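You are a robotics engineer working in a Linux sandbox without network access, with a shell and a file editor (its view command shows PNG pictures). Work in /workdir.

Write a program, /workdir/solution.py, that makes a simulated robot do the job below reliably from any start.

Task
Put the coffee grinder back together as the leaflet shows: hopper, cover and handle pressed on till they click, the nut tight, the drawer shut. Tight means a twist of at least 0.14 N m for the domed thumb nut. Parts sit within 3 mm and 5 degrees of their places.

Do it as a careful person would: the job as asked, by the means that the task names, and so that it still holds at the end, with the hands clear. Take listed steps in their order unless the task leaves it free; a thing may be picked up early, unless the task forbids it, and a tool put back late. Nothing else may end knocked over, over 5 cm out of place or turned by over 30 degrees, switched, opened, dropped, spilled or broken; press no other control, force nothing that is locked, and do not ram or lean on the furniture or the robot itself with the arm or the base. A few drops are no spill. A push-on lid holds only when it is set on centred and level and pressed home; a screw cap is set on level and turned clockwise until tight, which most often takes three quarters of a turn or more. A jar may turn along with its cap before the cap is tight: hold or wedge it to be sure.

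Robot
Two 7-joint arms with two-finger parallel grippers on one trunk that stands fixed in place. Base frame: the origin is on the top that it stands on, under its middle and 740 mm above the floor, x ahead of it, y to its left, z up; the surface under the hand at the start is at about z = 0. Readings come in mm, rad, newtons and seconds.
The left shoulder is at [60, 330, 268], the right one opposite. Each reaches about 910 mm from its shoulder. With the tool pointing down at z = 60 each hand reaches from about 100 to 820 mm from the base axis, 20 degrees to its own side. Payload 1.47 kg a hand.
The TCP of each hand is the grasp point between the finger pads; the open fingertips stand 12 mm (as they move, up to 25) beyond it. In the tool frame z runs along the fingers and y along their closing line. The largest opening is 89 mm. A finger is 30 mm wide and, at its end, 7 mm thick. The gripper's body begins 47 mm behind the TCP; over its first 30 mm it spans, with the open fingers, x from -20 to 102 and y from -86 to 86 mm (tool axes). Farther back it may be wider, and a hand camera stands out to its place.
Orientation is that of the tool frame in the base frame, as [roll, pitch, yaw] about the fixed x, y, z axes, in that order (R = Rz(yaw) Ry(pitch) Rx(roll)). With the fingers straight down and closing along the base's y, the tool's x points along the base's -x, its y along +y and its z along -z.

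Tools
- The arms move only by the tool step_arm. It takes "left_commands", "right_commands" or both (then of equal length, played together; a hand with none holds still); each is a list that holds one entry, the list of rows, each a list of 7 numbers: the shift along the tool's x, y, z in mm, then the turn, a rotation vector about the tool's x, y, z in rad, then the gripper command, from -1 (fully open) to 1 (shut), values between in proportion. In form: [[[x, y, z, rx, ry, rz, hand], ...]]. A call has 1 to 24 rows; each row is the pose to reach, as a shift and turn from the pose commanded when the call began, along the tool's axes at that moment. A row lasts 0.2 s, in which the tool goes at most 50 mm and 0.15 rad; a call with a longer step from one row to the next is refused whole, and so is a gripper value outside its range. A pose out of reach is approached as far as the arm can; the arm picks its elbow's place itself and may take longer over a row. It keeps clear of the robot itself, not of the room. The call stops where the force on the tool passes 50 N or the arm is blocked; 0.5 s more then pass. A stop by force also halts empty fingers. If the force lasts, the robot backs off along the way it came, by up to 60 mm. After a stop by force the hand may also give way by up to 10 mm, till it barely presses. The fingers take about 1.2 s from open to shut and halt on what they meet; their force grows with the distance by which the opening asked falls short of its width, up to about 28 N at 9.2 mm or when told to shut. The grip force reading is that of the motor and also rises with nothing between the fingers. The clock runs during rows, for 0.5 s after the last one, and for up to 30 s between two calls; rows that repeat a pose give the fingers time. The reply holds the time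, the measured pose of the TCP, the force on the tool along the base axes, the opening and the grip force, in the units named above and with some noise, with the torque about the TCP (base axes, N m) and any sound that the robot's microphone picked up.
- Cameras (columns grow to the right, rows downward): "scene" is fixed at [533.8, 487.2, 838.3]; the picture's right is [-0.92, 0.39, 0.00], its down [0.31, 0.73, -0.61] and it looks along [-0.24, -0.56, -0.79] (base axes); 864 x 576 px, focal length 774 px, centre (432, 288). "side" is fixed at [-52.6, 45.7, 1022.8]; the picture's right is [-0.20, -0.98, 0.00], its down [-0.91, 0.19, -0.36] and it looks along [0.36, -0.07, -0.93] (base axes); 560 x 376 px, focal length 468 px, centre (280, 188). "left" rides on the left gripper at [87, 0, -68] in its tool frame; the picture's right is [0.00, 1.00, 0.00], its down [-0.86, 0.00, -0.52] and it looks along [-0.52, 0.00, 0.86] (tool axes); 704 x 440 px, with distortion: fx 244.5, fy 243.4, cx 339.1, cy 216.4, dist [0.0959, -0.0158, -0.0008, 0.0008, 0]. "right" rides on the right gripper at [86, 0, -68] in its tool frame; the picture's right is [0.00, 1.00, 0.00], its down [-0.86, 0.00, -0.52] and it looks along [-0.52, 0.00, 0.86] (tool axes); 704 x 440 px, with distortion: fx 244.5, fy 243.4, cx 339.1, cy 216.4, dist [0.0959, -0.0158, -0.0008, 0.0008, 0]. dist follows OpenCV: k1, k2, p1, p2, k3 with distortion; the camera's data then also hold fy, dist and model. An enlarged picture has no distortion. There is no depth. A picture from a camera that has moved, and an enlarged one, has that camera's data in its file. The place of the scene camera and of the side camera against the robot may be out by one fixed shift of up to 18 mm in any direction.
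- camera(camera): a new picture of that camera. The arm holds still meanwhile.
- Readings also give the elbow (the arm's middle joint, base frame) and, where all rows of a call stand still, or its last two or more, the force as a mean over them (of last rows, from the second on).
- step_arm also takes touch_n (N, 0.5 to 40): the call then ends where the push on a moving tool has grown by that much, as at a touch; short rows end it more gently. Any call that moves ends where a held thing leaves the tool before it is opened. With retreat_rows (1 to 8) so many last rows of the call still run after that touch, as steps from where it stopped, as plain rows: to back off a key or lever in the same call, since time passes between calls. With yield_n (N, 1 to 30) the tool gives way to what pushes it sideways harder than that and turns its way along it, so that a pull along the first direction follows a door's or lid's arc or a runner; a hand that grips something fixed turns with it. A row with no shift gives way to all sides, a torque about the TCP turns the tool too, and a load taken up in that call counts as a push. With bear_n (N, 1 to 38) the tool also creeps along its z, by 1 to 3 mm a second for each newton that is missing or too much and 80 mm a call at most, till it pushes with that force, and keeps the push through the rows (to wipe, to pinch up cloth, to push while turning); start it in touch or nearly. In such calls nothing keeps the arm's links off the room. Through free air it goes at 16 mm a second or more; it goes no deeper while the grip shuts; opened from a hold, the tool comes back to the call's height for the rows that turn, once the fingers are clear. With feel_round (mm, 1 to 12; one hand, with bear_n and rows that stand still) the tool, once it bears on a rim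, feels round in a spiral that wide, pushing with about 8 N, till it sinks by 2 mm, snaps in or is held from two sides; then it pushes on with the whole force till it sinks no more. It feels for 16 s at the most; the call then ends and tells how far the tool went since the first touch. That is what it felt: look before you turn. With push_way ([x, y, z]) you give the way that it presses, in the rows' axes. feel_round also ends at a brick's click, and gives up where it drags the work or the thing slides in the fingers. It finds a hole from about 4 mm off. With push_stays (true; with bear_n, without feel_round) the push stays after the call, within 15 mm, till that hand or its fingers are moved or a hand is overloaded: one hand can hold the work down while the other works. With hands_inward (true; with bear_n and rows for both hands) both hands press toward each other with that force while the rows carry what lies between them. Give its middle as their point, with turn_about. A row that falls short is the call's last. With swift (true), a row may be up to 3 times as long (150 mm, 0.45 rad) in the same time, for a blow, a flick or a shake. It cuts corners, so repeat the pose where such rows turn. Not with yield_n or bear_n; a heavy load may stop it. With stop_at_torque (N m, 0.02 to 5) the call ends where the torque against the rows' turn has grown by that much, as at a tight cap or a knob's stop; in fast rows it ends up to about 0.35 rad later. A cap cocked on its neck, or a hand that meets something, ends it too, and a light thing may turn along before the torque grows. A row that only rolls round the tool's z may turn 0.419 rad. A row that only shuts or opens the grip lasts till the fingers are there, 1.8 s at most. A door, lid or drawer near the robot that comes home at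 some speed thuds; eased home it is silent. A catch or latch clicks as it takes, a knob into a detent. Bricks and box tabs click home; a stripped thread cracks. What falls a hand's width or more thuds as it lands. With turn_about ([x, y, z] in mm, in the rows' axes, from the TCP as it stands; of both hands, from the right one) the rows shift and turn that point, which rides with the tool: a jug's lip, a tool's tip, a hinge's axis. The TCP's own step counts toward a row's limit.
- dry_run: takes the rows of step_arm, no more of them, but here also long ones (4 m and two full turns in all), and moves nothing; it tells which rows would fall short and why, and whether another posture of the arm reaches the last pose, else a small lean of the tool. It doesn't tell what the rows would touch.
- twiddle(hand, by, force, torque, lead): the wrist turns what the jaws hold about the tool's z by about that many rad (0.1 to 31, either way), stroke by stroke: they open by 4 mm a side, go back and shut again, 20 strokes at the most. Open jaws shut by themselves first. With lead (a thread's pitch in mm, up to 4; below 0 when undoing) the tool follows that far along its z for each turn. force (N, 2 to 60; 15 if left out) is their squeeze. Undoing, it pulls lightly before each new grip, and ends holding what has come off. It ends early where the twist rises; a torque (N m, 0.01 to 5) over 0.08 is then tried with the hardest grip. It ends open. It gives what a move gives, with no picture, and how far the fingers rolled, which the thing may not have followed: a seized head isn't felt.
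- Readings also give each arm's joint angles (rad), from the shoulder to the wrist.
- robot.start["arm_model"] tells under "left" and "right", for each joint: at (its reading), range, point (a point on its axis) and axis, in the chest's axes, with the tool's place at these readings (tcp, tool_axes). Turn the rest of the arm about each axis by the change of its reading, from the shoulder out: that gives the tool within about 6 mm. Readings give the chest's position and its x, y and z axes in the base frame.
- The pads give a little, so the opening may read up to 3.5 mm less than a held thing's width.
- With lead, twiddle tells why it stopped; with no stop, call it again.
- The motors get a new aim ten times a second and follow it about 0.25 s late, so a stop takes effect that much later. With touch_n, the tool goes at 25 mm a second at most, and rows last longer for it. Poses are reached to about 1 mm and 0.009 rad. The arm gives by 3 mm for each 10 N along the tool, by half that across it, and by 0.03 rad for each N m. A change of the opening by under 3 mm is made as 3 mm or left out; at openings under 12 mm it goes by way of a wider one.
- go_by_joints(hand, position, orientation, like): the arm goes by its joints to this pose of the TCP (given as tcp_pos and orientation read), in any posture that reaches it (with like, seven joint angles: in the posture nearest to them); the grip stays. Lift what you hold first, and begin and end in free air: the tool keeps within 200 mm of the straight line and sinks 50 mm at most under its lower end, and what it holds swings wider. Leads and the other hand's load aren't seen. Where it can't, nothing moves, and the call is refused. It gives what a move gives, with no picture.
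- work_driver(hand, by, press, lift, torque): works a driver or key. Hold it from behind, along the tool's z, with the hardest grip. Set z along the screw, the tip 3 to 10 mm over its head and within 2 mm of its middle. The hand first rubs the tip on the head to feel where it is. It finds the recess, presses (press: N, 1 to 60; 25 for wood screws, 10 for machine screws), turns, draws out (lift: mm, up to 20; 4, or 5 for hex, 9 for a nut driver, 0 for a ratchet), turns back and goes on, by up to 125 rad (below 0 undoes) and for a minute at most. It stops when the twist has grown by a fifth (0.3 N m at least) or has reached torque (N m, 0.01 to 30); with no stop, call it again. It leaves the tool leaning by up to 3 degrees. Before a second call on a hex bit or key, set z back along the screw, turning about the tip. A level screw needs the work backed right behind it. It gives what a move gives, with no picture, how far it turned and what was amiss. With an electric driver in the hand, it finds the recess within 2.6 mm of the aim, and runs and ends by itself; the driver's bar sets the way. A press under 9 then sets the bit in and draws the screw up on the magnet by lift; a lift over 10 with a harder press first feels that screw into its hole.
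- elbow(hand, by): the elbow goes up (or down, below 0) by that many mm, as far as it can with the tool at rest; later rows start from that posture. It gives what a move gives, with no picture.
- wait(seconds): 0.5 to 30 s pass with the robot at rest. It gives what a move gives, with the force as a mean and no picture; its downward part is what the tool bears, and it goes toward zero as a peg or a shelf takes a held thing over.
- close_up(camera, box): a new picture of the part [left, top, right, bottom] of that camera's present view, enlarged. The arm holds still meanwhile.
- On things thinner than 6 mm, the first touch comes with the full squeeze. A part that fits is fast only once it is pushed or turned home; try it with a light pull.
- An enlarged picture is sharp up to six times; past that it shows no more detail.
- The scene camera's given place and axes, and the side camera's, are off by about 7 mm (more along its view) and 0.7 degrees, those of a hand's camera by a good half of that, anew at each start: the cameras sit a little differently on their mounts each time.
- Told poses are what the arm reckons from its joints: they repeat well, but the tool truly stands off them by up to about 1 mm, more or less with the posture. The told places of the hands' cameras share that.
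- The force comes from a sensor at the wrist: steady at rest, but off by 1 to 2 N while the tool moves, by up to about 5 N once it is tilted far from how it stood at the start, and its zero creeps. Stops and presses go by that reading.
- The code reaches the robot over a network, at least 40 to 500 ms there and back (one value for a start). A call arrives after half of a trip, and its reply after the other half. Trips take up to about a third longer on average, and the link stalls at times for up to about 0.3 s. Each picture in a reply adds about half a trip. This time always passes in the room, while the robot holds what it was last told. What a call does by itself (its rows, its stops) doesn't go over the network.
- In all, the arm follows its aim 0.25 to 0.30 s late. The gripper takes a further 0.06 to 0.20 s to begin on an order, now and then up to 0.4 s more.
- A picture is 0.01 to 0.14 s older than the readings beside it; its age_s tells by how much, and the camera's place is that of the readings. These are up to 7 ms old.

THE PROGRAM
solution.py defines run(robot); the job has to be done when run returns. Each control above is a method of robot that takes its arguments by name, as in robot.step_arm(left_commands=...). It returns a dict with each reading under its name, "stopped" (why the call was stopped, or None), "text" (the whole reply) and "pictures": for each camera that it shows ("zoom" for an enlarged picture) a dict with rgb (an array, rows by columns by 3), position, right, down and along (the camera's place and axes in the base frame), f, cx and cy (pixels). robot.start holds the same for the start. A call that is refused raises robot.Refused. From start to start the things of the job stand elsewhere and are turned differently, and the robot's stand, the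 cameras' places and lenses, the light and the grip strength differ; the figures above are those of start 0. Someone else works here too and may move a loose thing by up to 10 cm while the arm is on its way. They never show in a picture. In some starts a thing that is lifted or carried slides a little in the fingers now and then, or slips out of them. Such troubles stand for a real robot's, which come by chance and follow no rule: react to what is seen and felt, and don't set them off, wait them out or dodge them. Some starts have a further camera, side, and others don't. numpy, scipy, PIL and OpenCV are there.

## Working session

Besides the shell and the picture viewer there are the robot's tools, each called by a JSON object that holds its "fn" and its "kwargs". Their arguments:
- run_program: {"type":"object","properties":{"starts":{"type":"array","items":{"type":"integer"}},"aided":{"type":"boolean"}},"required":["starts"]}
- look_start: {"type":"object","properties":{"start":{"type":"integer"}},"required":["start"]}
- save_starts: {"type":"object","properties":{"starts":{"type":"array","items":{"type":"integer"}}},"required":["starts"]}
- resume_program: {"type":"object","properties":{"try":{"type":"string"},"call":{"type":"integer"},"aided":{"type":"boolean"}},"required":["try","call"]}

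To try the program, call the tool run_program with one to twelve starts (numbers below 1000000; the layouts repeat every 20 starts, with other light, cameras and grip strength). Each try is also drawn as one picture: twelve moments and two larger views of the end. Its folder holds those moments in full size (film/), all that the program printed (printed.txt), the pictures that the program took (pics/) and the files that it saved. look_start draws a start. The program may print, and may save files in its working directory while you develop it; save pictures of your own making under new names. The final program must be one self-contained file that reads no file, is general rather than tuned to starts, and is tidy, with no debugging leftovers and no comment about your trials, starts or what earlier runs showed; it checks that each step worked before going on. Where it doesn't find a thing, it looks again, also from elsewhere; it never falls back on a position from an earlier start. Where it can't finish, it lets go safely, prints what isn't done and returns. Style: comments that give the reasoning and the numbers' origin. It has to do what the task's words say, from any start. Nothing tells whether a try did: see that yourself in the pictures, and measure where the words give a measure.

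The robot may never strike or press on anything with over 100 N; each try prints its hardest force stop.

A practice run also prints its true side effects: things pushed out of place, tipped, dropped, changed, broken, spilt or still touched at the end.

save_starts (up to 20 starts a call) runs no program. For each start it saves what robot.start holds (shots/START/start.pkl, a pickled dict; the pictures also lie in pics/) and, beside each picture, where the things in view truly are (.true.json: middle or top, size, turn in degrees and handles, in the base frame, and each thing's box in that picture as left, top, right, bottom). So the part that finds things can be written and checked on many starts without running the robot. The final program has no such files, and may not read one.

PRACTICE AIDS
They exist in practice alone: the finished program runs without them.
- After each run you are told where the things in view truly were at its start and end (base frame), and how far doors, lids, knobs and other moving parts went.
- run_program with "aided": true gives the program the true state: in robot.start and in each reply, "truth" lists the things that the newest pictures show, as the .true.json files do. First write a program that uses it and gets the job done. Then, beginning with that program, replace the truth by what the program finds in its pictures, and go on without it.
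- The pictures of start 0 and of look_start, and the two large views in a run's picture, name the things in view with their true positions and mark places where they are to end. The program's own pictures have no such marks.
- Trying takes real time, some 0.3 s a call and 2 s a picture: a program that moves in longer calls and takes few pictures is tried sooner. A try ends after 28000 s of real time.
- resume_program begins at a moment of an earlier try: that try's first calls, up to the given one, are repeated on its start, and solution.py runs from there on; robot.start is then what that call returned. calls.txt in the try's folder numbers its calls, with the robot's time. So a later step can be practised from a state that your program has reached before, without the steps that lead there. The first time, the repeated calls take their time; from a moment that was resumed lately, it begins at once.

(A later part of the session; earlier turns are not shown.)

```bash
cd /workdir; cat dev/p4b_search.py dev/p5_parts.py
```

```text
# ============================================================================
# Searching the bench for a part
# ============================================================================

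class Survey:
    """Wide views of a patch of the bench, prepared for trying a shape at every place in it."""

    GRID, TILE, POINTS, BINS = 4.0, 20, 64, 8
    outlines = {}

    def __init__(self, views, low, high):
        self.views = views
        xs, ys = (np.arange(a, b, self.GRID) for a, b in zip(low, high))
        self.xy = np.stack(np.meshgrid(xs, ys, indexing="ij"), -1).reshape(-1, 2)
        cells = np.stack(np.meshgrid(np.arange(len(xs)), np.arange(len(ys)), indexing="ij"), -1) // self.TILE
        tile = (cells @ [1000, 1]).ravel()
        self.tiles = [np.flatnonzero(tile == t) for t in np.unique(tile)]
        self.maps = [self.edge_maps(view) for view in views]

    def edge_maps(self, view):
        """For each direction, how much clearer than round about an edge runs within 2.5 mm."""
        level = int(np.clip(math.log2(view.scale / 1.1), 0, 3))
        gx, gy = view.slope(level)
        scale = view.scale / 2 ** level
        size = 2 * round(2.2 * scale) + 1
        maps = []
        for angle in np.arange(self.BINS) * math.pi / self.BINS:
            clear = clearness(gx, gy, math.cos(angle), math.sin(angle))[0]
            clear = cv2.dilate(clear, cv2.getStructuringElement(cv2.MORPH_ELLIPSE, (size, size)))
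            clear = cv2.GaussianBlur(clear, (0, 0), scale) - cv2.blur(clear, (round(25 * scale),) * 2)
            clear[[0, -1]] = clear[:, [0, -1]] = 0
            maps.append(clear)
        return np.array(maps), level

    def outline(self, shape, way):
        """Some of the shape's edge points as seen from a direction; kept for each 10 degrees."""
        key = shape, tuple(np.round(6 * way / norm(way)))
        if key not in self.outlines:
            P, tangent = shape.edges(shape.middle + 330 * np.array(key[1]) / norm(key[1]))
            pick = np.linspace(0, len(P) - 1, self.POINTS).astype(int)
            self.outlines[key] = P[pick] - shape.middle, tangent[pick]
        return self.outlines[key]

    def scores(self, shape, R, middles, seen):
        """The match for the shape turned by R with its middle at each place; seen tells for each
        view which places it shows."""
        total = np.zeros(len(middles))
        for view, (maps, level), shown in zip(self.views, self.maps, seen):
            if not shown.any():
                continue
            back, eye = inv(view.camera), view.camera[:3, 3]
            height, width = maps.shape[1:]
            lens = np.eye(3)
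            lens[:2] = np.column_stack([np.diag(view.focal), view.centre + 0.5]) / 2 ** level
            for tile in self.tiles:
                tile = tile[shown[tile]]
                if not len(tile):
                    continue
                centre = middles[tile].mean(0)
                P, tangent = self.outline(shape, (eye - centre) @ R)
                P, tangent = P @ (lens @ back[:3, :3] @ R).T, tangent @ (lens @ back[:3, :3] @ R).T
                A = apply(back, middles[tile]) @ lens.T
                at = A.mean(0) + P
                along = tangent[:, :2] * at[:, 2:] - at[:, :2] * tangent[:, 2:]
                bins = np.round(np.arctan2(along[:, 0], -along[:, 1]) / math.pi * self.BINS).astype(np.int32)
                u, v, w = (a[:, None] + p for a, p in zip(A.T.astype(np.float32), P.T.astype(np.float32)))
                u, v = np.clip(u / w, 0, width - 1).astype(np.int32), np.clip(v / w, 0, height - 1).astype(np.int32)
                total[tile] += maps.ravel().take((bins % self.BINS * height + v) * width + u).mean(1)
        # Where few views see a place, a good match may be luck.
        return total / (seen.sum(0) + 1.0)

    def candidates(self, shape, stances, others, count):
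        """The best few poses that lie apart. A stance is an orientation, and the height of the
        shape's lowest point at each place (NaN where it can't stand like that)."""
        places = np.column_stack([self.xy, np.full(len(self.xy), BOARD_TOP + min(shape.middle[2], 25))])
        seen = np.array([view.shows(places, others) for view in self.views])
        for other, T in others:
            seen &= other.distance(apply(inv(T), places)) > 3
        found = []
        for R, lowest in stances:
            possible = ~np.isnan(lowest)
            rise = -((shape.cloud - shape.middle) @ R[2]).min()
            middles = np.column_stack([self.xy, np.nan_to_num(lowest) + rise])
            scores = self.scores(shape, R, middles, seen & possible)
            for _ in range(count):
                best = scores.argmax()
                T = shift(middles[best])
                T[:3, :3] = R
                found.append((scores[best], T @ shift(-shape.middle)))
                scores[norm(self.xy - self.xy[best]) < 20] = 0
        kept = []
        for score, T in sorted(found, key=lambda f: -f[0]):
            if all(norm(apply(T, shape.middle) - apply(K, shape.middle)) > 14
                   or norm(rotvec(inv(K) @ T)) > 0.6 for _, K in kept):
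                kept.append((score, T))
                if len(kept) == count:
                    break
        return kept

    def stances(self, room, part, thorough):
        """The ways in which a part may stand: on the ground, on the fixtures or astride the board's
        edge; if thorough, also tipped over or propped up by anything."""
        shape, beyond = part.shape, self.xy - room.bench[:2, 3]
        beyond = np.column_stack([beyond - room.BOARD.hi[:2], room.BOARD.lo[:2] - beyond])
        at_edge = (beyond.max(1) > -12) & (beyond.max(1) < 0.6 * shape.radius)
        ground = room.ground(self.xy)
        fixtures = cKDTree(apply(room.bench, FIXTURES.cloud)[:, :2]).query(self.xy)[0] < 0.5 * shape.radius + 3
        for down in part.rests if thorough else part.rests[:1]:
            turns = 1 if part.round and abs(down[2]) > 0.99 else int(np.clip(shape.radius, 16, 44))
            for yaw in np.arange(turns) * 2 * math.pi / turns:
                R = (turn(yaw * Z) @ turn(swing(down, -Z)))[:3, :3]
                yield R, ground
                if shape.radius < 50:
                    yield R, np.where(fixtures, ground + 7.5, np.nan)
                if down[2] > -0.99:
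                    continue
                for side, way in enumerate((X, Y, -X, -Y)):
                    for tilt in (0.2, 0.35) if part.round else (0.17,):
                        yield (turn(tilt * np.cross(Z, way))[:3, :3] @ R,
                               np.where(at_edge & (beyond.argmax(1) == side), ground.min(), np.nan))
                if thorough:
                    for tilt in 0.35 * circle(8) if part.round else (0.7 * X, -0.7 * X, 0.22 * Y, -0.22 * Y):
                        yield R @ turn(tilt)[:3, :3], ground


# ============================================================================
# How the parts can be gripped, how they can lie, and where they belong
# ============================================================================

class Pinch:
    """Where the pads can close on a part: the middle of the contact, the closing line, the width
    there, and how far below the middle (above it, if negative) the pads may reach to suit its seat."""

    def __init__(self, point, closing, width, past, cost=0.0, leans=np.arange(-15, 16) * 0.2):
        self.point, self.closing = np.array(point, float), np.array(closing, float)
        self.width, self.past, self.cost, self.leans = width, past, cost, leans

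    def axes(self, lean):
        """The tool's orientation in the part's frame, leaning about the closing line."""
        T, along = np.eye(4), -Z if abs(self.closing[2]) < 0.5 else X
        T[:3, :3] = np.column_stack([np.cross(self.closing, along), self.closing, along])
        return T @ turn(lean * Y)


class Grip:
    """The tool's pose in a part's frame when it is shut on a pinch. The contact lies as far inside
    the pads (30 mm wide) as the pinch, the ground (height mm down) and the points nearby allow."""

    ACROSS, FROM_TIP = np.arange(-14, 14.5, 0.5)[:, None], np.arange(0.5, 13.1, 0.25)

    def __init__(self, pinch, lean, down, height, points):
        T = pinch.axes(lean)
        inside = np.minimum(self.FROM_TIP, (15 - np.abs(self.ACROSS)) / 1.5) - 0.01 * np.abs(self.ACROSS)
        for way, most in ((down, height - 0.7), (-Z * np.sign(pinch.past), abs(pinch.past))):
            x, y, z = way @ T[:3, :3]
            if z > 0.3:
                corner = 15 * abs(x) + abs(y) * (pinch.width / 2 + 7)
                inside = inside * (corner - self.ACROSS * x + self.FROM_TIP * z <= most)
        x, y, z = ((points - pinch.point) @ T[:3, :3]).T
        swept = (np.abs(np.abs(y) - pinch.width / 2 - 7) < 5) & (np.abs(x) < 31) & (z < 15)
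        depth = np.where(np.abs(x[swept] + self.ACROSS) < 16, z[swept], 20).min(1, keepdims=True, initial=20)
        inside = inside * (self.FROM_TIP <= depth - 1)
        i, j = np.unravel_index(inside.argmax(), inside.shape)
        self.pose = shift(pinch.point) @ T @ shift(-self.ACROSS[i, 0], 0, self.FROM_TIP[j] - tip_z(pinch.width))
        self.width, self.gap = pinch.width, min(pinch.width + 16, WIDEST)
        self.lean = math.acos(np.clip(-T[2, 2], -1, 1))
        slant = math.acos(np.clip(down @ T[:3, 2], -1, 1))
        self.cost = pinch.cost + 2 * slant + 2 * self.lean + 2 / max(inside[i, j], 1e-6)


def round_pinches(height, width, past, cost=0.0):
    return [Pinch(height * Z, way, width, past, cost) for way in circle(24) @ turn(math.pi / 24 * Z)[:3, :3]]


def flat_pinches(point, way, width, past, cost=0.0):
    return [Pinch(point, s * way, width, past, cost) for s in (1, -1)]


def tipped(*degrees):
    return [(math.sin(math.radians(d)), 0, -math.cos(math.radians(d))) for d in degrees]


class Part:
    """rests: the directions in its own frame that can point down as it lies (from its outline and
    centre of mass), the handiest first. home: its place from the housing, as the leaflet shows."""

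    def __init__(self, shape, pinches, rests, home, round=True):
        self.shape, self.pinches, self.home, self.round = shape, pinches, home, round
        self.rests = [np.array(down) / norm(down) for down in rests]


CRANK_WAY = turn(-math.pi / 2 * Z)  # the leaflet shows the crank on the drawer's right
SPINDLE_TIP = 152.3

# In the order of size, in which they are searched for.
PARTS = {
    # The hopper is too wide for the jaws; a pad's corner fits the inside of its rim.
    "hopper": Part(HOPPER, [Pinch(44.5 * way + 39 * Z, s * way, 3.1, 4.4, 0, (0.5, -0.5, 0.8, -0.8))
                            for way in circle(24) for s in (1, -1)] + round_pinches(4.75, 61.4, -4, 4),
                   tipped(0, 65, 180), shift(0, 0, 95)),
    "cover": Part(COVER, round_pinches(31, 25, 5) + round_pinches(2.6, 84.6, -2, 6),
                  tipped(0, 140, 180), shift(0, 0, 131)),
    "drawer": Part(DRAWER, flat_pinches((20, 0, 22), Y, 69, 13) + flat_pinches((40, 0, 22), Y, 69, 13, 2)
                   + flat_pinches((20, 0, 17.5), Z, 35, 50, 4),
                   [-Z, X, (0.06, 1, 0), (0.06, -1, 0), (0.03, 0, 1)], shift(-52, 0, 10), round=False),
    "spindle": Part(SPINDLE, round_pinches(116, 7.9, 12) + round_pinches(70, 7.9, 12, 3),
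                    tipped(94), shift(0, 0, 53) @ CRANK_WAY),
    "ring": Part(RING, round_pinches(27, 52.2, 2.5) + round_pinches(27, 52.2, 15, 3),
                 tipped(0, 74, 180), shift(0, 0, 73)),
    # Pinched along its length, at the hub or the pin, a crank that lies on its side can be stood up.
    "crank": Part(CRANK, flat_pinches((0, 0, 7), Y, 20.2, 5) + flat_pinches((30, 0, 3.5), Y, 12, 2.8, 1.5)
                  + flat_pinches((0, 0, 11.5), X, 20.2, 50, 3) + flat_pinches((CRANK_PIN, 0, 18), X, 5.8, 50, 5)
                  + flat_pinches((0, 0, 7.1), Z, 14.2, 50, 4) + flat_pinches((30, 0, 3.5), Z, 7, 50, 4),
                  [-Z, (0.06, 1, 0), (0.06, -1, 0), (-0.12, 0, 1)], shift(0, 0, 180.2) @ CRANK_WAY, round=False),
    "collar": Part(COLLAR, round_pinches(4.1, 29.7, 3.1), tipped(0, 90), shift(0, 0, 168)),
    "handle": Part(HANDLE, round_pinches(23, 29, 10), tipped(0, 76, 116, 168),
                   CRANK_WAY @ shift(CRANK_PIN, 0, 187.2)),
    "washer": Part(WASHER, round_pinches(2, 22.1, 1.3), tipped(0), shift(0, 0, 176.2)),
    "nut": Part(NUT, round_pinches(6, 21.6, 4), tipped(0, 90, 115, 174), shift(0, 0, 194.4)),
}
```

```bash
cd /workdir; cat dev/p6_handling.py
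```

```text
# ============================================================================
# Finding, picking up and setting down. The left arm has the room for all of it;
# the right one is hemmed in by the side wall and only holds the crank.
# ============================================================================

YAWS = wrap(np.arange(24) * math.pi / 12)
HOVER = 45.0
# A fit's support is 0.25 to 0.6 for a part seen close up, and under 0.15 for chance edges.
SURE = 0.2


class Handling:
    def __init__(self, robot):
        self.robot, self.room = robot, Room()
        self.hand, self.helper = Hand(robot, "left", self.room), Hand(robot, "right", self.room)
        self.hand.other, self.helper.other = self.helper, self.hand
        self.things = self.room.things
        self.last_seen = {}
        self.held = None      # the name and grip of what was picked up
        self.first_seen = None  # its pose in the tool frame as it looked before it was lifted
        self.built_in = set()
        self.keep_free = []   # (shape, pose)s of spaces where nothing may be put down

    def pose(self, name):
        return self.things[name][1]

    def note(self, name, T):
        self.things[name] = PARTS[name].shape, T
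        self.last_seen[name] = apply(T, PARTS[name].shape.middle)[:2]

    # ---- Finding

    def survey(self, centres):
        views = [view for centre in centres
                 for view in self.hand.look_round(np.r_[centre, 15], 150, 340, 3, steep=0.76)]
        return Survey(views, np.min(centres, 0) - 150, np.max(centres, 0) + 150)

    def cells(self, wide=False):
        """Middles of patches that cover the board and the bench round it, and a ring further out."""
        places = ([(-290, 110), (-290, -130), (-60, -330), (-170, 400), (-20, 370), (150, 290)] if wide else
                  [(20, 220), (-170, 220), (-170, 0), (20, 0), (20, -220), (-170, -220)])
        return self.room.bench[:2, 3] + places

    def fit_freely(self, name, T, views, reach, finest=3.0):
        part = PARTS[name]
        x, y, z = T[:3, :3].T
        turns = [0.07 * x, 0.07 * y] + ([] if part.round else [0.05 * z])
        return fit(part.shape, T, views, freedom_of(2.5 * np.eye(3), turns), reach, self.room.others(name), finest)

    def matches(self, survey, name, thorough):
        """The places that look most like a part, the best first."""
        shape, others, found = PARTS[name].shape, self.room.others(name), []
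        stances = list(survey.stances(self.room, PARTS[name], thorough))
        for _, T in survey.candidates(shape, stances, self.room.others(name, "fixtures"), 5):
            middle = apply(T, shape.middle)
            views = [view for view in survey.views if view.shows(middle + [5 * Z], others).all()]
            views.sort(key=lambda view: -view.pixels_per_mm(middle))
            if len(views) > 1:
                match = self.fit_freely(name, T, views[:4], 9, 4.5)
                match.evidence /= len(views[:4])
                # No part lies within another one, or in the ground.
                points = apply(match.pose, shape.cloud[::5])
                depths = np.min([other.distance(apply(inv(P), points)) for other, P in others]
                                + [points[:, 2] - self.room.ground(points) + 5], 0)
                inner = [norm(apply(P, other.middle)[:2] - middle[:2]) < 0.5 * other.radius
                         for other, P in self.room.others(name, "fixtures")]
                if np.mean(depths < -3) < 0.15 and not any(inner):
                    found.append(match)
        return sorted(found, key=lambda match: -match.evidence)

    def take_stock(self, names):
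        """Finds these parts roughly, so that the arm can keep clear of them."""
        survey = self.survey(self.cells())
        for name in names:
            self.things.pop(name, None)
        for name in names:
            found = self.matches(survey, name, False)
            if not found or found[0].support < SURE:
                found += self.matches(survey, name, True)
            best = max(found + [Match(None)], key=lambda match: match.evidence)
            if best.support > 0.6 * SURE:
                self.note(name, best.pose)

    def look_closely(self, name, T):
        """Measures a part that should be about at this pose. Tells whether it is there."""
        part, shape = PARTS[name], PARTS[name].shape
        middle = apply(T, shape.middle)
        self.things[name] = shape, T
        views = self.hand.look_round(middle, shape.radius + 22, 165 + shape.radius, 3, 0.5, self.room.others(name))
        del self.things[name]
        best = self.fit_freely(name, T, views, 9)
        # A part that was built in is partly hidden, and is hardly to be mistaken there.
        if name in self.built_in and best.support > 0.6 * SURE:
            self.note(name, best.pose)
            return True
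        self.built_in.discard(name)
        if middle[2] < 70 and (best.support < 1.5 * SURE or not part.round):
            for other in self.matches(Survey(views, middle[:2] - 36, middle[:2] + 36), name, True)[:2]:
                best = max(best, self.fit_freely(name, other.pose, views, 3), key=lambda match: match.evidence)
        if best.support < SURE:
            return False
        self.note(name, self.levelled(name, best, views))
        return True

    def levelled(self, name, match, views):
        """A part that stands nearly level on the ground or on a rest (6 or 8 mm high) does so exactly."""
        part, T = PARTS[name], match.pose
        level = about(apply(T, part.shape.middle), swing(T[:3, 2], Z)) @ T
        gaps = self.room.ground(apply(T, part.shape.middle)) + np.array([0, 6, 8]) - level[2, 3]
        gap = gaps[np.abs(gaps).argmin()]
        if tilt_of(T) * part.shape.radius < 2 and abs(gap) < 2:
            freedom = freedom_of([X, Y], [] if part.round else [0.01 * Z])
            level = fit(part.shape, shift(gap * Z) @ level, views, freedom, 3, self.room.others(name))
            if level.support > 0.75 * match.support:
                return level.pose
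        return T

    def locate(self, name):
        """Looks where the part should be, then round there, then all over the bench."""
        if name in self.things and self.look_closely(name, self.pose(name)):
            return
        near = [[self.last_seen[name]]] if name in self.last_seen else []
        for centres in near + [self.cells(), self.cells(wide=True)]:
            for match in self.matches(self.survey(centres), name, True)[:2]:
                if match.support > 0.6 * SURE and self.look_closely(name, match.pose):
                    return
        raise Trouble(f"the {name} can't be found")

    # ---- Picking up

    def grips(self, name):
        """The grips that the hand can take on a part as it lies, from above, the best first."""
        hand, (shape, T) = self.hand, self.things[name]
        obstacles, itself = hand.obstacles(name), Obstacles(self.room, [(shape, T)])
        nearby = apply(inv(T), np.vstack([obstacles.cloud, apply(self.room.bench, self.room.BOARD_EDGE)]))
        points = np.vstack([shape.cloud, nearby[norm(nearby - shape.middle) < shape.radius + 40]])
        down, found = -T[2, :3], []
        for pinch in PARTS[name].pinches:
            height = apply(T, pinch.point)[2] - self.room.ground(apply(T, pinch.point))
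            for lean in pinch.leans:
                if pinch.axes(lean)[:3, 2] @ down < 0.5:
                    continue
                grip = Grip(pinch, lean, down, height, points)
                tool = T @ grip.pose
                if grip.cost > 20 or self.room.to_ground(hand_points(tool, grip.width)) < 0.3:
                    continue
                strain = hand.strain(tool, grip.gap, obstacles)
                if strain == math.inf:
                    grip.gap = min(grip.width + 8, WIDEST)
                    strain = hand.strain(tool, grip.gap, obstacles) + 1
                if (strain < math.inf and itself.to_things(tool, fingers(grip.width)[2:] + PALM) > 0.5
                        and all(itself.to_things(shift(h * Z) @ tool, fingers(grip.gap)) > 0.5 for h in (0, 8, 18))
                        and all(hand.strain(shift(h * Z) @ tool, grip.gap, obstacles) < math.inf
                                for h in (20, HOVER))):
                    grip.cost += strain
                    found.append(grip)
        return sorted(found, key=lambda grip: grip.cost)

    def go_over(self, tool, gap, height=HOVER):
        if gap < self.hand.gap:
            self.hand.set_gap(gap)
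        self.hand.travel(shift(height * Z) @ tool)
        if self.hand.asked_gap != gap:
            self.hand.set_gap(gap)

    def pick(self, name, grip):
        hand, (shape, T) = self.hand, self.things[name]
        self.go_over(T @ grip.pose, grip.gap)
        # Someone may have moved it while the arm was on its way.
        view = hand.look(apply(T, shape.middle), shape.radius + 8)
        freedom = freedom_of([1.5 * X, 1.5 * Y], [] if PARTS[name].round else [0.02 * Z])
        seen = fit(shape, T, [view], freedom, 5, self.room.others(name))
        if seen.support < 0.5 * SURE or norm(apply(seen.pose, shape.middle) - apply(T, shape.middle)) > 3.5:
            raise Trouble(f"the {name} is no longer where it was")
        tool = between(T, seen.pose, 0.4) @ grip.pose
        hand.settle(shift(HOVER * Z) @ tool)
        if hand.line(tool, 5, touch=6):
            raise Trouble(f"the fingers met something beside the {name}")
        hand.settle(tool)
        hand.set_gap(0)
        if not grip.width - 4.5 < hand.gap < grip.width + 3.5:
            raise Trouble(f"the fingers missed the {name}")
        del self.things[name]
        self.built_in.discard(name)
        self.held, hand.load = (name, grip), (shape, inv(grip.pose))
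        self.first_seen = self.seen_in_hand(inv(grip.pose))
        self.rise()

    def seen_in_hand(self, held):
        """The match of the held part, in the tool frame. One view can't tell how far off the part is,
        so it is taken to move along its height rather than across the pads."""
        hand, shape = self.hand, self.hand.load[0]
        T = hand.T @ held
        middle, up, closing = apply(T, shape.middle), T[:3, 2], hand.T[:3, 1]
        lever, sideways = middle - apply(hand.T, 15 * Z), np.cross(closing, up)
        turns = np.array([np.r_[np.cross(w, lever), w, np.zeros(6)] for w in (0.06 * closing, 0.015 * sideways)]).T
        freedom = np.hstack([freedom_of([2.5 * up, 0.8 * closing, 0.1 * sideways]), turns])
        match = fit(shape, T, [hand.look(middle, shape.radius + 6)], freedom, 7, self.room.others())
        match.pose = inv(hand.T) @ match.pose
        return match

    def check_load(self):
        """Compares the part in the hand with how it looked there before it was lifted, so that the
        camera's own error drops out. A slip is a slide along its height and a turn between the pads."""
        hand, (shape, _), (name, grip) = self.hand, self.hand.load, self.held
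        seen = self.seen_in_hand(self.first_seen.pose)
        if hand.gap < grip.width - 5 or (seen.support < 0.25 * SURE and grip.width < 6):
            hand.load = None
            raise Trouble(f"the {name} is no longer in the fingers")
        held, change = inv(grip.pose), seen.pose @ inv(self.first_seen.pose)
        pads, up = 15 * Z, held[:3, 2]
        slip = shift(up * (up @ (apply(change, pads) - pads))) @ about(pads, Y * rotvec(change))
        points = apply(held, shape.cloud)
        if min(seen.support, self.first_seen.support) > 0.6 * SURE and norm(apply(slip, points) - points).max() > 1:
            hand.load = shape, slip @ held

    def rise(self):
        """Straight up, till the hand and its load are clear of what they were close to."""
        hand, obstacles, top = self.hand, self.hand.obstacles(), self.hand.T
        for height in (20, HOVER, 60, 80, 110, 140):
            T = shift(height * Z) @ hand.T
            q = hand.chain.solve(T, hand.q)
            if q is None:
                break
            top = T
            if height >= HOVER and hand.clearance(obstacles, q)[0] > 12:
                break
        hand.line(top, 12)

    def fetch(self, name, goal_for):
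        """Picks a part up with a grip for which goal_for gives a goal, and returns that. Where there
        is none, the part is first set down in a handier place and stance."""
        for _ in range(4):
            grips = self.grips(name)
            for grip in grips:
                goal = goal_for(grip)
                if goal is not None:
                    self.pick(name, grip)
                    return goal
            self.move_aside(name, grips)
        raise Trouble(f"there is no good grip on the {name}")

    # ---- Setting down

    def free_goal(self, name, grips):
        """A grip and a pose to go with it: in a free place, in the part's handiest stance."""
        hand, part = self.hand, PARTS[name]
        obstacles = hand.obstacles(name)
        taken = Obstacles(self.room, self.room.others(name) + self.keep_free)
        places = np.array([(x, y, 0.0) for x in range(-260, 90, 20) for y in range(-200, 300, 20)])
        # The middle of the board's left half is where the arm has most freedom.
        from_best = norm(places - (-110, 120, 0))
        places = apply(self.room.bench, places)
        places[:, 2] = self.room.ground(places)
        level = np.ptp(self.room.ground(places[:, None] + circle(12) * (0.8 * part.shape.radius + 8)), axis=1) == 0
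        room = np.minimum(taken.tree.query(places + 10 * Z)[0] - part.shape.radius, 45)
        places = places[level][np.argsort((0.06 * from_best - room)[level])[:40:4]]
        for rest, grip in itertools.product(part.rests, grips):
            side = np.cross(Z, grip.pose[:3, 1])
            downs = [rest[2] * Z + s * rest[0] * side for s in (1, -1)] if part.round else [rest]
            down = max(downs, key=lambda d: d @ grip.pose[:3, 2])
            if down @ grip.pose[:3, 2] < 0.5:
                continue
            stance = turn(swing(down, -Z)) @ shift(-part.shape.middle)
            stance = shift(-apply(stance, part.shape.cloud)[:, 2].min() * Z) @ stance
            if hand_points(stance @ grip.pose, grip.width)[:, 2].min() < 0.3:
                continue
            for place in places:
                found = []
                for yaw in YAWS[::2]:
                    goal = shift(place) @ turn(yaw * Z) @ stance
                    if taken.to_load(apply(goal, part.shape.cloud[::3])) > 10:
                        # A part that has to be left lying shows its top to the arm, for the next grip.
                        cost = 3 * (1 - goal[:3, 2] @ (-0.6, 0.8, 0))
                        if not part.round and rest is part.rests[0]:
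                            cost = 0.5 * abs(wrap(yaw - yaw_of(part.home)))
                        found.append((cost + self.strain_along(goal @ grip.pose, grip, (0, HOVER), obstacles), goal))
                cost, goal = min(found + [(math.inf, None)], key=lambda f: f[0])
                if cost < math.inf:
                    return grip, goal
        raise Trouble(f"there is no way to move the {name} to a free place")

    def strain_along(self, tool, grip, heights, obstacles):
        """The cost of setting a part down from these heights and letting go of it."""
        cost = 0
        for height in heights:
            cost += self.hand.strain(shift(height * Z) @ tool, min(grip.width + 12, WIDEST), obstacles, 0.3)
            if cost == math.inf:
                break
        return cost

    def move_aside(self, name, grips):
        grip, goal = self.free_goal(name, grips)
        self.pick(name, grip)
        self.put_down(goal)
        self.locate(name)

    def put_down(self, goal):
        hand = self.hand
        hand.travel(shift(HOVER * Z) @ goal @ inv(hand.load[1]))
        self.check_load()
        tool = goal @ inv(hand.load[1])
        hand.line(shift(20 * Z) @ tool, 12)
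        if not hand.line(shift(5 * Z) @ tool, 4, touch=4):
            hand.line(shift(-5 * Z) @ tool, 1, touch=3)
        self.release()

    def release(self, built_in=False):
        hand, (name, grip) = self.hand, self.held
        if built_in:
            self.built_in.add(name)
        self.note(name, hand.T @ hand.load[1])
        self.held = hand.load = None
        hand.set_gap(grip.width + 12)
        self.rise()

    def feed(self, start, end, zero, play, seat, touch=2.5):
        """Moves the held part gently from one pose to the other, and on till it rests, which it has
        to do within seat mm of the end. Where it catches earlier it gives way to a sideways push,
        or else tries places round about, play mm apart. zero is the force that it read in free air."""
        hand = self.hand
        way = end[:3, 3] - start[:3, 3]
        length, way = norm(way), way / norm(way)
        # The pads centre the part along their closing line, so it is more likely off across that.
        across = np.cross(hand.T[:3, 1], way)
        across /= norm(across)
        pattern = [play * (a * across + b * np.cross(way, across)) for a, b in (
            (1, 0), (-1, 0), (0, 1), (0, -1), (2, 0), (-2, 0), (1, 1), (-1, -1), (1, -1), (-1, 1), (3, 0), (-3, 0),
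            (0, 2), (0, -2))]

        def tool(depth, offset):
            return shift(offset + depth * way) @ start @ inv(hand.load[1])

        hand.settle(tool(0, 0))
        offset, ledge = np.zeros(3), -math.inf
        for _ in range(30):
            touched = hand.line(tool(length + 3, offset), 0.9, touch=touch)
            depth = ((hand.T @ hand.load[1])[:3, 3] - start[:3, 3]) @ way
            if depth > length - seat or not touched:
                return
            push = hand.resting_force() - zero
            if norm(push) < 1:
                continue
            hand.line(shift(-2.5 * way) @ hand.T)
            sideways = push - (push @ way) * way
            if norm(sideways) > max(1.5, -0.7 * push @ way):
                offset = offset + 0.6 * play * sideways / norm(sideways)
            else:
                if depth > ledge + 2.5:
                    ledge, tries = depth, [offset + step for step in pattern]
                if not tries:
                    break
                offset = tries.pop(0)
            hand.settle(tool(depth - 2, offset), 3)
        hand.line(tool(-8, offset), 8)
        raise Trouble(f"the {self.held[0]} does not go in")

    def recover(self):
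        """Leaves the hand empty and in free air, and what it held on the bench."""
        hand = self.hand
        if self.held and hand.load:
            self.rise()
            self.put_down(self.free_goal(self.held[0], [self.held[1]])[1])
            return
        if self.held:
            self.last_seen[self.held[0]] = hand.T[:2, 3]
            self.held = None
        if hand.asked_gap == 0:
            hand.set_gap(hand.gap + 14)
        self.rise()
```

```bash
cd /workdir; cat dev/p7_job.py
```

```text
# ============================================================================
# The job, in the leaflet's order
# ============================================================================

class Job(Handling):
    # The space that the drawer and the fingers round it pass through, from the housing.
    RUNWAY = Shape([Box((-195, -64), (-66, 66), (0, 50))], step=6)
    # The right hand waits high up, pointing forward and down, with its camera on top.
    PARK = shift(280, -280, 800) @ turn(-1.1 * Y) @ turn(math.pi * Z) @ DOWN @ shift(0, 0, 247)

    def __init__(self, robot):
        super().__init__(robot)
        self.holding_crank = False
        self.handle_clicked = False
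        self.knocks = 0

    def home(self, name):
        return self.pose("housing") @ PARTS[name].home

    def in_place(self, name):
        """Hopper, cover and nut stand a little proud till they are pressed or turned home, and the
        loose crank sags. What is threaded on the spindle shares its play."""
        off = inv(self.home(name)) @ self.pose(name)
        proud = {"hopper": 1.5, "cover": 1.5, "nut": 5.5, "handle": 6}.get(name, 0)
        return (norm(off[:2, 3]) < (8 if name == "handle" else 3.5) and -2 < off[2, 3] < 2 + proud
                and tilt_of(off) < (0.14 if PARTS[name].shape.radius < 25 or name == "crank" else 0.06))

    # ---- Getting ready

    def find_housing(self):
        for centre in np.array([(380, -70), (380, 110), (300, -190)]):
            views = self.hand.look_round(np.r_[centre, 50], 220, 430, 3, steep=0.76)
            survey = Survey(views, centre - 200, centre + 200)
            stances = [(turn(yaw * Z)[:3, :3], np.full(len(survey.xy), BOARD_TOP)) for yaw in (-0.1, 0, 0.1)]
            for _, T in survey.candidates(HOUSING, stances, [], 2):
                match = fit(HOUSING, T, views, freedom_of([5 * X, 5 * Y, 4 * Z], [0.03 * Z]), 14, finest=7)
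                if match.support > 0.6 * SURE:
                    self.set_bench(match.pose)
                    self.note("spindle", self.room.bench @ shift(55, -125, 0) @ CRANK_WAY)
                    return
        raise Trouble("the housing can't be found")

    def set_bench(self, T):
        T[2, 3] = BOARD_TOP
        self.room.bench = shift(T[:3, 3])
        self.things.update(housing=(HOUSING, T), fixtures=(FIXTURES, self.room.bench))

    def calibrate(self):
        """Views of the housing from all sides show its pose and how the camera sits on its mount."""
        T = self.pose("housing")
        views = self.hand.look_round(apply(T, HOUSING.middle), 90, 240, 6, steep=0.5)
        for reach in (14, 6, 3):
            k = reach / 14
            freedom = freedom_of([3 * k * X, 3 * k * Y, 0.15 * Z], [0.02 * k * Z], (4 * k + 0.5, 0.01 * k + 0.002))
            match = fit(HOUSING, T, views, freedom, reach)
            T = match.pose
        if match.support < SURE:
            self.hand.mount.true = self.hand.mount.told
            raise Trouble("the housing is not seen clearly")
        self.set_bench(T)
        self.note("spindle", self.room.bench @ shift(55, -125, 0) @ CRANK_WAY)

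    def get_ready(self):
        """The right hand first rises out of the view, unless it is beyond the side wall anyway."""
        in_the_way = self.helper.T[1, 3] > -480
        if in_the_way and self.helper.T[2, 3] < 500:
            self.helper.line(shift(280, -280, 560) @ DOWN, 40)
        self.find_housing()
        if in_the_way:
            self.helper.travel(self.PARK)
        self.calibrate()
        self.take_stock([name for name in PARTS if name != "spindle"])

    def see_housing(self):
        """It has 1.5 mm of play between its battens."""
        T = self.pose("housing")
        views = self.hand.look_round(apply(T, 70 * Z), 85, 220, 3, steep=0.5)
        match = fit(HOUSING, T, views, freedom_of([2 * X, 2 * Y, 0.4 * Z], [0.015 * Z]), 6, self.room.others("housing"))
        if match.support > SURE:
            self.set_bench(match.pose)

    def see_spindle(self):
        """It leans about its foot, and its square may have turned."""
        others = self.room.others("spindle")
        start = self.pose("housing") @ shift(0, 0, 53) @ turn(yaw_of(self.pose("spindle")) * Z)
        views = self.hand.look_round(apply(start, 130 * Z), 35, 170, 3, steep=0.5)
        leans = np.array([np.r_[np.cross(w, SPINDLE.middle), w, np.zeros(6)] for w in (X, Y)]).T
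        rest = freedom_of([0.3 * X, 0.3 * Y, 0.7 * Z], [0.15 * Z])
        T = fit(SPINDLE, start, views, np.hstack([0.035 * leans, rest]), 12, others).pose
        best = max((fit(SPINDLE, T @ turn(yaw * Z), views, np.hstack([0.005 * leans, rest]), 2, others)
                    for yaw in np.arange(-3, 3) * math.pi / 12), key=lambda match: match.support)
        if best.support < 0.6 * SURE:
            raise Trouble("the spindle is not seen")
        self.note("spindle", best.pose)

    # ---- The drawer

    def fit_drawer(self):
        self.keep_free = [(self.RUNWAY, self.room.bench)]
        self.locate("drawer")
        if not self.drawer_entered():
            self.clear_runway()
            self.enter_drawer()
            self.locate("drawer")
            if not self.drawer_entered():
                raise Trouble("the drawer is not in its opening")
        self.shut_drawer()
        self.keep_free = []

    def drawer_entered(self):
        off = inv(self.home("drawer")) @ self.pose("drawer")
        return off[0, 3] > -80 and norm(off[1:3, 3]) < 8 and norm(rotvec(off)) < 0.15

    def clear_runway(self):
        def in_the_way(name):
            points = apply(inv(self.room.bench) @ self.pose(name), PARTS[name].shape.cloud)
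            return self.RUNWAY.distance(points[points[:, 2] > 5]).min(initial=1) < 0

        for name in sorted(PARTS, key=lambda name: -PARTS[name].shape.cloud[:, 2].max()):
            if name != "drawer" and name in self.things and in_the_way(name):
                self.locate(name)
                if in_the_way(name):
                    self.move_aside(name, self.grips(name))

    def enter_drawer(self):
        """The opening has only about 1 mm of play in height, so the drawer's far end first feels for
        the sill that juts out 10 mm under it. The fingers leave room to push it 37 mm in."""
        hand, obstacles = self.hand, self.hand.obstacles("drawer")
        start, end = (self.home("drawer") @ shift(x, 0, -1) for x in (-97.5, -56))

        def goal_for(grip):
            strain = sum(self.strain_along(T @ grip.pose, grip, (0, HOVER), obstacles) for T in (start, end))
            return end if grip.lean < 0.65 and strain < math.inf else None

        self.fetch("drawer", goal_for)
        hand.travel(shift(-10, 0, 25) @ start @ inv(hand.load[1]))
        self.check_load()
        tool = start @ inv(hand.load[1])
        hand.settle(shift(-10, 0, 8) @ tool, 5)
        zero = hand.resting_force()
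        if hand.line(shift(8 * Z) @ tool, 2, touch=3):
            raise Trouble("something stands before the housing")
        hand.line(shift(-6 * Z) @ tool, 0.7, touch=1.5)
        # The arm gives by 0.3 mm a newton, and the drawer's far end by as much again.
        lift = 0.6 * max((hand.resting_force() - zero)[2], 0) + 0.3 + (hand.T - tool)[2, 3]
        if abs(lift) > 4.5:
            raise Trouble("the drawer does not find its sill")
        self.feed(shift(lift * Z) @ start, shift(-3, 0, lift) @ end, zero, 0.8, seat=6, touch=4)
        self.release(built_in=True)

    def shut_drawer(self):
        """The fingers' corners push on the front panel, on both sides of its knob."""
        hand, housing = self.hand, self.pose("housing")

        def tool(x):
            return housing @ shift(x - 58, 0, 28) @ DOWN @ turn(-0.25 * Y) @ shift(15, 0, -tip_z(30))

        out = (inv(self.home("drawer")) @ self.pose("drawer"))[0, 3]
        self.go_over(tool(out - 10), 30)
        if hand.line(tool(out - 10), 5, touch=6):
            raise Trouble("the fingers met something before the drawer")
        for force in (5, 9):
            hand.line(tool(-7), 4, touch=force)
            hand.line(tool(5), 1.2, touch=force)
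            if (inv(tool(0)) @ hand.T)[0, 3] < 1:
                break
        hand.line(shift(-14 * X) @ hand.T, 7)
        self.note("drawer", self.home("drawer"))
        self.rise()
        self.see_housing()
        self.locate("drawer")
        if norm((inv(self.home("drawer")) @ self.pose("drawer"))[:2, 3]) > 2:
            raise Trouble("the drawer is not shut")

    # ---- The parts that go in from above

    def lower_in(self, name, top, seat, play, yaws=YAWS, yaw_cost=0.0, most_lean=0.65, short=1.8):
        """Sets a part in. It begins just over the point top, and its underside ends at the pose seat."""
        hand, obstacles = self.hand, self.hand.obstacles(name)
        rise = top[2] - seat[2, 3]

        def goal_for(grip):
            if grip.lean < most_lean:
                costs = [yaw_cost * abs(yaw) + self.strain_along(seat @ turn(yaw * Z) @ grip.pose, grip,
                                                                 (0, rise + 22, rise / 2), obstacles) for yaw in yaws]
                if min(costs) < math.inf:
                    return seat @ turn(yaws[np.argmin(costs)] * Z)
            return None

        end = self.fetch(name, goal_for)
        start = shift(top + 4 * Z - end[:3, 3]) @ end
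        hand.travel(shift(18 * Z) @ start @ inv(hand.load[1]))
        self.check_load()
        self.feed(start, end, hand.resting_force(), play, short)
        return end

    def confirm(self, name):
        self.release(built_in=True)
        self.locate(name)
        if not self.in_place(name):
            raise Trouble(f"the {name} does not sit in its place")

    def still_loose(self, name):
        self.locate(name)
        return not self.in_place(name)

    def on_axis(self, height):
        return apply(self.pose("housing"), height * Z)

    def on_spindle(self, height):
        """The level pose on the leaning spindle at this height over the housing's foot."""
        T = self.pose("spindle")
        return shift(*apply(T, (height - 53) * Z)[:2], self.on_axis(height)[2]) @ turn(yaw_of(T) * Z)

    def spindle_tip(self):
        return self.on_spindle(53 + SPINDLE_TIP)[:3, 3]

    def fit_ring(self):
        if self.still_loose("ring"):
            self.lower_in("ring", self.on_axis(95), self.home("ring"), 1.5)
            self.confirm("ring")

    def fit_spindle(self):
        """It keeps the turn that it has in its holder, which suits the crank's direction."""
        if self.still_loose("spindle"):
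            self.lower_in("spindle", self.on_axis(105), self.home("spindle"), 1.2, yaw_cost=3, most_lean=1.05)
            self.confirm("spindle")

    def fit_hopper(self):
        if self.still_loose("hopper"):
            self.room.clicks = 0
            self.lower_in("hopper", self.on_axis(53 + SPINDLE_TIP), self.home("hopper") @ shift(0, 0, 1.3), 1.5,
                          most_lean=0.85)
            self.confirm("hopper")
        # It clicks only under a centred push, and the spindle stands in its middle: so the hand lies
        # level, with a finger on each side of the rim.
        rim = self.home("hopper") @ shift(0, 0, 44.4)
        self.press("hopper", 82, [rim @ turn(yaw * Z) @ DOWN @ turn((math.pi / 2 - 0.025) * Y)
                                  @ shift(15, 0, 6 - tip_z(82)) for yaw in YAWS], 2.5, clicks=1)

    def fit_cover(self):
        """It is threaded on the spindle wherever that leans, and brings it upright on the way down."""
        if self.still_loose("cover"):
            self.see_spindle()
            self.lower_in("cover", self.spindle_tip(), self.home("cover") @ shift(0, 0, 1.2), 0.9)
            self.confirm("cover")
        self.see_spindle()
        knob = self.on_spindle(131 + 1.2 + 37)
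        self.press("cover", 14, [knob @ turn(yaw * Z) @ DOWN @ shift(0, 0, -tip_z(14)) for yaw in YAWS],
                   1.5, clicks=2)

    def thread_on(self, name):
        if self.still_loose(name):
            self.see_spindle()
            self.lower_in(name, self.spindle_tip(), self.on_spindle(PARTS[name].home[2, 3]), 0.9)
            self.confirm(name)

    def fit_crank(self):
        """It goes on as the square stands, and is then turned, with the spindle, to its direction."""
        if self.still_loose("crank"):
            self.see_spindle()
            seat = self.on_spindle(PARTS["crank"].home[2, 3])
            off = wrap(4 * yaw_of(inv(seat) @ self.home("crank"))) / 4
            seat = shift(seat[:3, 3]) @ turn((yaw_of(self.home("crank")) - off) * Z)
            self.lower_in("crank", self.spindle_tip(), seat, 0.7, yaws=[0])
            tool = shift(0.8 * Z) @ self.hand.T
            self.hand.play([about(seat[:3, 3], share * off * Z) @ tool for share in np.linspace(0, 1, 12)])
            self.confirm("crank")

    def press(self, name, gap, tools, step, clicks):
        """Pushes straight down from the best of these touching poses till so many fits have clicked. The
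        hand gives way sideways, and stays under 38 N: the task puts push fits at up to about 35."""
        if self.room.clicks >= clicks:
            return
        hand, obstacles = self.hand, self.hand.obstacles(name)
        tool = easiest(tools, lambda T: sum(hand.strain(shift(h * Z) @ T, gap, obstacles) for h in (-2, 15, HOVER)))
        self.go_over(tool, gap)
        hand.settle(shift(5 * Z) @ tool)
        zero, moved = hand.resting_force(), np.zeros(3)
        hand.line(shift(-8 * Z) @ tool, 1.2, touch=3)
        push = hand.resting_force() - zero
        while self.room.clicks < clicks and push[2] < 37 and moved[2] > -25:
            move = np.r_[np.clip(push[:2] / 4, -0.6, 0.6), -min(step, max(0.6, (38 - push[2]) / 5))]
            hand.line(shift(move) @ hand.T, rest=2)
            moved, push = moved + move, hand.force - zero
        hand.line(shift(4 * Z - moved) @ hand.T, 6)
        self.rise()
        self.locate(name)
        if self.room.clicks < clicks or not self.in_place(name):
            raise Trouble(f"the {name} has not clicked home")

    # ---- The nut and the handle

    def fit_nut(self):
        if self.still_loose("nut"):
            self.see_spindle()
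            self.lower_in("nut", self.spindle_tip(), self.on_spindle(199), 0.8)
            self.confirm("nut")
        self.hold_crank()
        self.tighten()
        self.free_crank()
        self.locate("nut")
        if (inv(self.home("nut")) @ self.pose("nut"))[2, 3] > 2:
            raise Trouble("the nut is not down on the crank")

    def hold_crank(self):
        """The spindle would turn along with the nut, so the right hand straddles the crank's end,
        loosely, so that the nut can draw the crank level. It leans far back to stay under the left
        hand's camera, and a little aside to keep its wrist off the wall."""
        helper, hub = self.helper, self.on_spindle(180.2)[:3, 3]
        self.locate("crank")
        self.hand.travel(shift(hub + (-40, 170, 110)) @ DOWN)
        straddle = (shift(75, 3, 2) @ turn((math.pi - 0.45) * Z) @ DOWN @ turn(-1.0 * Y) @ shift(0, 0, -tip_z(21)))
        yaws = np.linspace(yaw_of(self.pose("crank")), yaw_of(self.home("crank")), 8)
        tools = [shift(hub) @ turn(yaw * Z) @ straddle for yaw in yaws]
        if helper.gap > 60:
            helper.set_gap(50)
        helper.travel(shift(HOVER * Z) @ tools[0])
        self.holding_crank = True
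        if helper.line(tools[0], 4, touch=4):
            raise Trouble("the right hand met the crank")
        helper.settle(tools[0])
        helper.set_gap(21)
        helper.play(tools)
        self.note("crank", shift(hub) @ turn(yaws[-1] * Z))

    def free_crank(self):
        if self.holding_crank:
            self.helper.set_gap(50)
            self.helper.line(shift(HOVER * Z) @ self.helper.T, 12)
            self.holding_crank = False
            self.helper.travel(self.PARK)

    def tighten(self):
        """Some six turns of 0.8 mm. The nut is tried at 0.2 N m, well over the 0.14 that are asked.
        The strokes begin with the camera on the side away from the right hand."""
        hand, nut = self.hand, self.on_spindle((inv(self.pose("housing")) @ self.pose("nut"))[2, 3])
        tool = shift(nut[:3, 3] + 2.5 * Z) @ turn(-math.pi / 2 * Z) @ DOWN @ shift(0, 0, -tip_z(21.6))
        tool = next((T for T in (tool @ turn(0.2 * i * Z) for i in range(8)) if hand.chain.solve(T) is not None), tool)
        self.go_over(tool, 34)
        if hand.line(tool, 4, touch=5):
            raise Trouble("the fingers met the nut")
        twists = []
        while len(twists) < 8 and sum(twist > 0.16 for twist in twists) < 2:
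            hand.settle(shift(*tool[:2, 3] - hand.T[:2, 3], 0) @ hand.T)
            why = hand.stopped(self.robot.twiddle(hand="left", by=31, force=15, torque=0.2, lead=0.8)) or ""
            slip = re.search(r"([0-9.]+) N m", why)
            twists.append(0.2 if "torque asked for" in why else float(slip[1]) if slip else 0)
        hand.set_gap(40)
        self.rise()
        if max(twists) < 0.16:
            raise Trouble("the nut does not get tight")

    def fit_handle(self):
        if self.still_loose("handle"):
            self.handle_clicked = False
            self.locate("crank")
            pin = self.pose("crank") @ shift(CRANK_PIN, 0, 7)
            self.lower_in("handle", apply(pin, 17 * Z), shift(pin[:3, 3]), 0.8, short=6)
            self.confirm("handle")
        if not self.handle_clicked:
            self.pinch_handle()

    def pinch_handle(self):
        """A push so far off the axis would lever the hopper off the housing. So the hand lies level,
        comes in from the side, and pinches the handle and the crank's end together, 42 mm in all."""
        hand, obstacles = self.hand, self.hand.obstacles()
        middle = shift(*self.pose("handle")[:2, 3], self.home("crank")[2, 3] + 21.3)
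        tools = [middle @ turn(yaw * Z) @ DOWN @ turn(math.pi / 2 * X) @ shift(0, 0, 13 - tip_z(42))
                 for yaw in np.arange(0.8, 2.2, 0.1)]
        ways = [(T, shift(48 * way) @ T) for T in tools if hand.strain(T, 62, obstacles) < math.inf
                for way in circle(16)]
        tool, beside = easiest(ways, lambda way: sum(hand.strain(between(*way, share), 62, obstacles, 1.5 + 8 * share)
                                                     for share in (0, 0.3, 0.6, 1)))
        hand.set_gap(62)
        hand.travel(beside)
        hand.settle(beside)
        try:
            if hand.line(tool, 5, touch=4):
                raise Trouble("the fingers met the crank")
            hand.settle(tool)
            for gap in (47, 41, 38, 0):
                before = self.room.clicks
                hand.set_gap(gap, give_way=2)
                if self.room.clicks > before:
                    self.handle_clicked = True
                    break
        finally:
            hand.set_gap(62)
            hand.line(beside, 12)
        self.locate("handle")
        if not self.handle_clicked or not self.in_place("handle"):
            raise Trouble("the handle has not clicked home")

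    # ---- The whole

    def finish(self):
        """Should the hopper or the cover have popped out since, a push on the cover's dome, with a
        finger on each side of the collar, seats both again."""
        dome = self.home("cover") @ shift(0, 0, 22.6)
        self.press("cover", 44, [dome @ turn(yaw * Z) @ DOWN @ shift(0, 0, -tip_z(44)) for yaw in YAWS], 1.5, clicks=3)
        self.hand.travel(shift(self.on_axis(380) + (-60, 200, 0)) @ DOWN)

    def attempt(self, step):
        """Tries a step till it works. A step begins by looking, so it goes on from how things are.
        After a knock all loose parts are looked for anew; the third knock ends the job."""
        lost_track = False
        for _ in range(6):
            try:
                if lost_track:
                    self.take_stock([name for name in PARTS if name not in self.built_in | {"spindle"}])
                step()
                return True
            except (Trouble, self.robot.Refused) as trouble:
                print("Trying again:", trouble)
                lost_track = isinstance(trouble, Knock) and self.room.bench is not None
                self.knocks += isinstance(trouble, Knock)
            self.make_safe()
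            if self.knocks > 2:
                break
        return False

    def make_safe(self):
        for action in (self.recover, self.recover, self.free_crank):
            try:
                action()
            except (Trouble, self.robot.Refused) as trouble:
                print("While making safe:", trouble)

    def steps(self):
        return [("finding the grinder", self.get_ready), ("drawer", self.fit_drawer), ("burr ring", self.fit_ring),
                ("spindle", self.fit_spindle), ("hopper", self.fit_hopper), ("cover", self.fit_cover),
                ("collar", lambda: self.thread_on("collar")), ("washer", lambda: self.thread_on("washer")),
                ("crank", self.fit_crank), ("nut", self.fit_nut), ("handle", self.fit_handle),
                ("last check", self.finish)]


def run(robot):
    job = Job(robot)
    steps = job.steps()
    for i, (name, step) in enumerate(steps):
        if not job.attempt(step):
            print("Not done:", ", ".join(name for name, _ in steps[i:]))
            return
        print("Done:", name)
```

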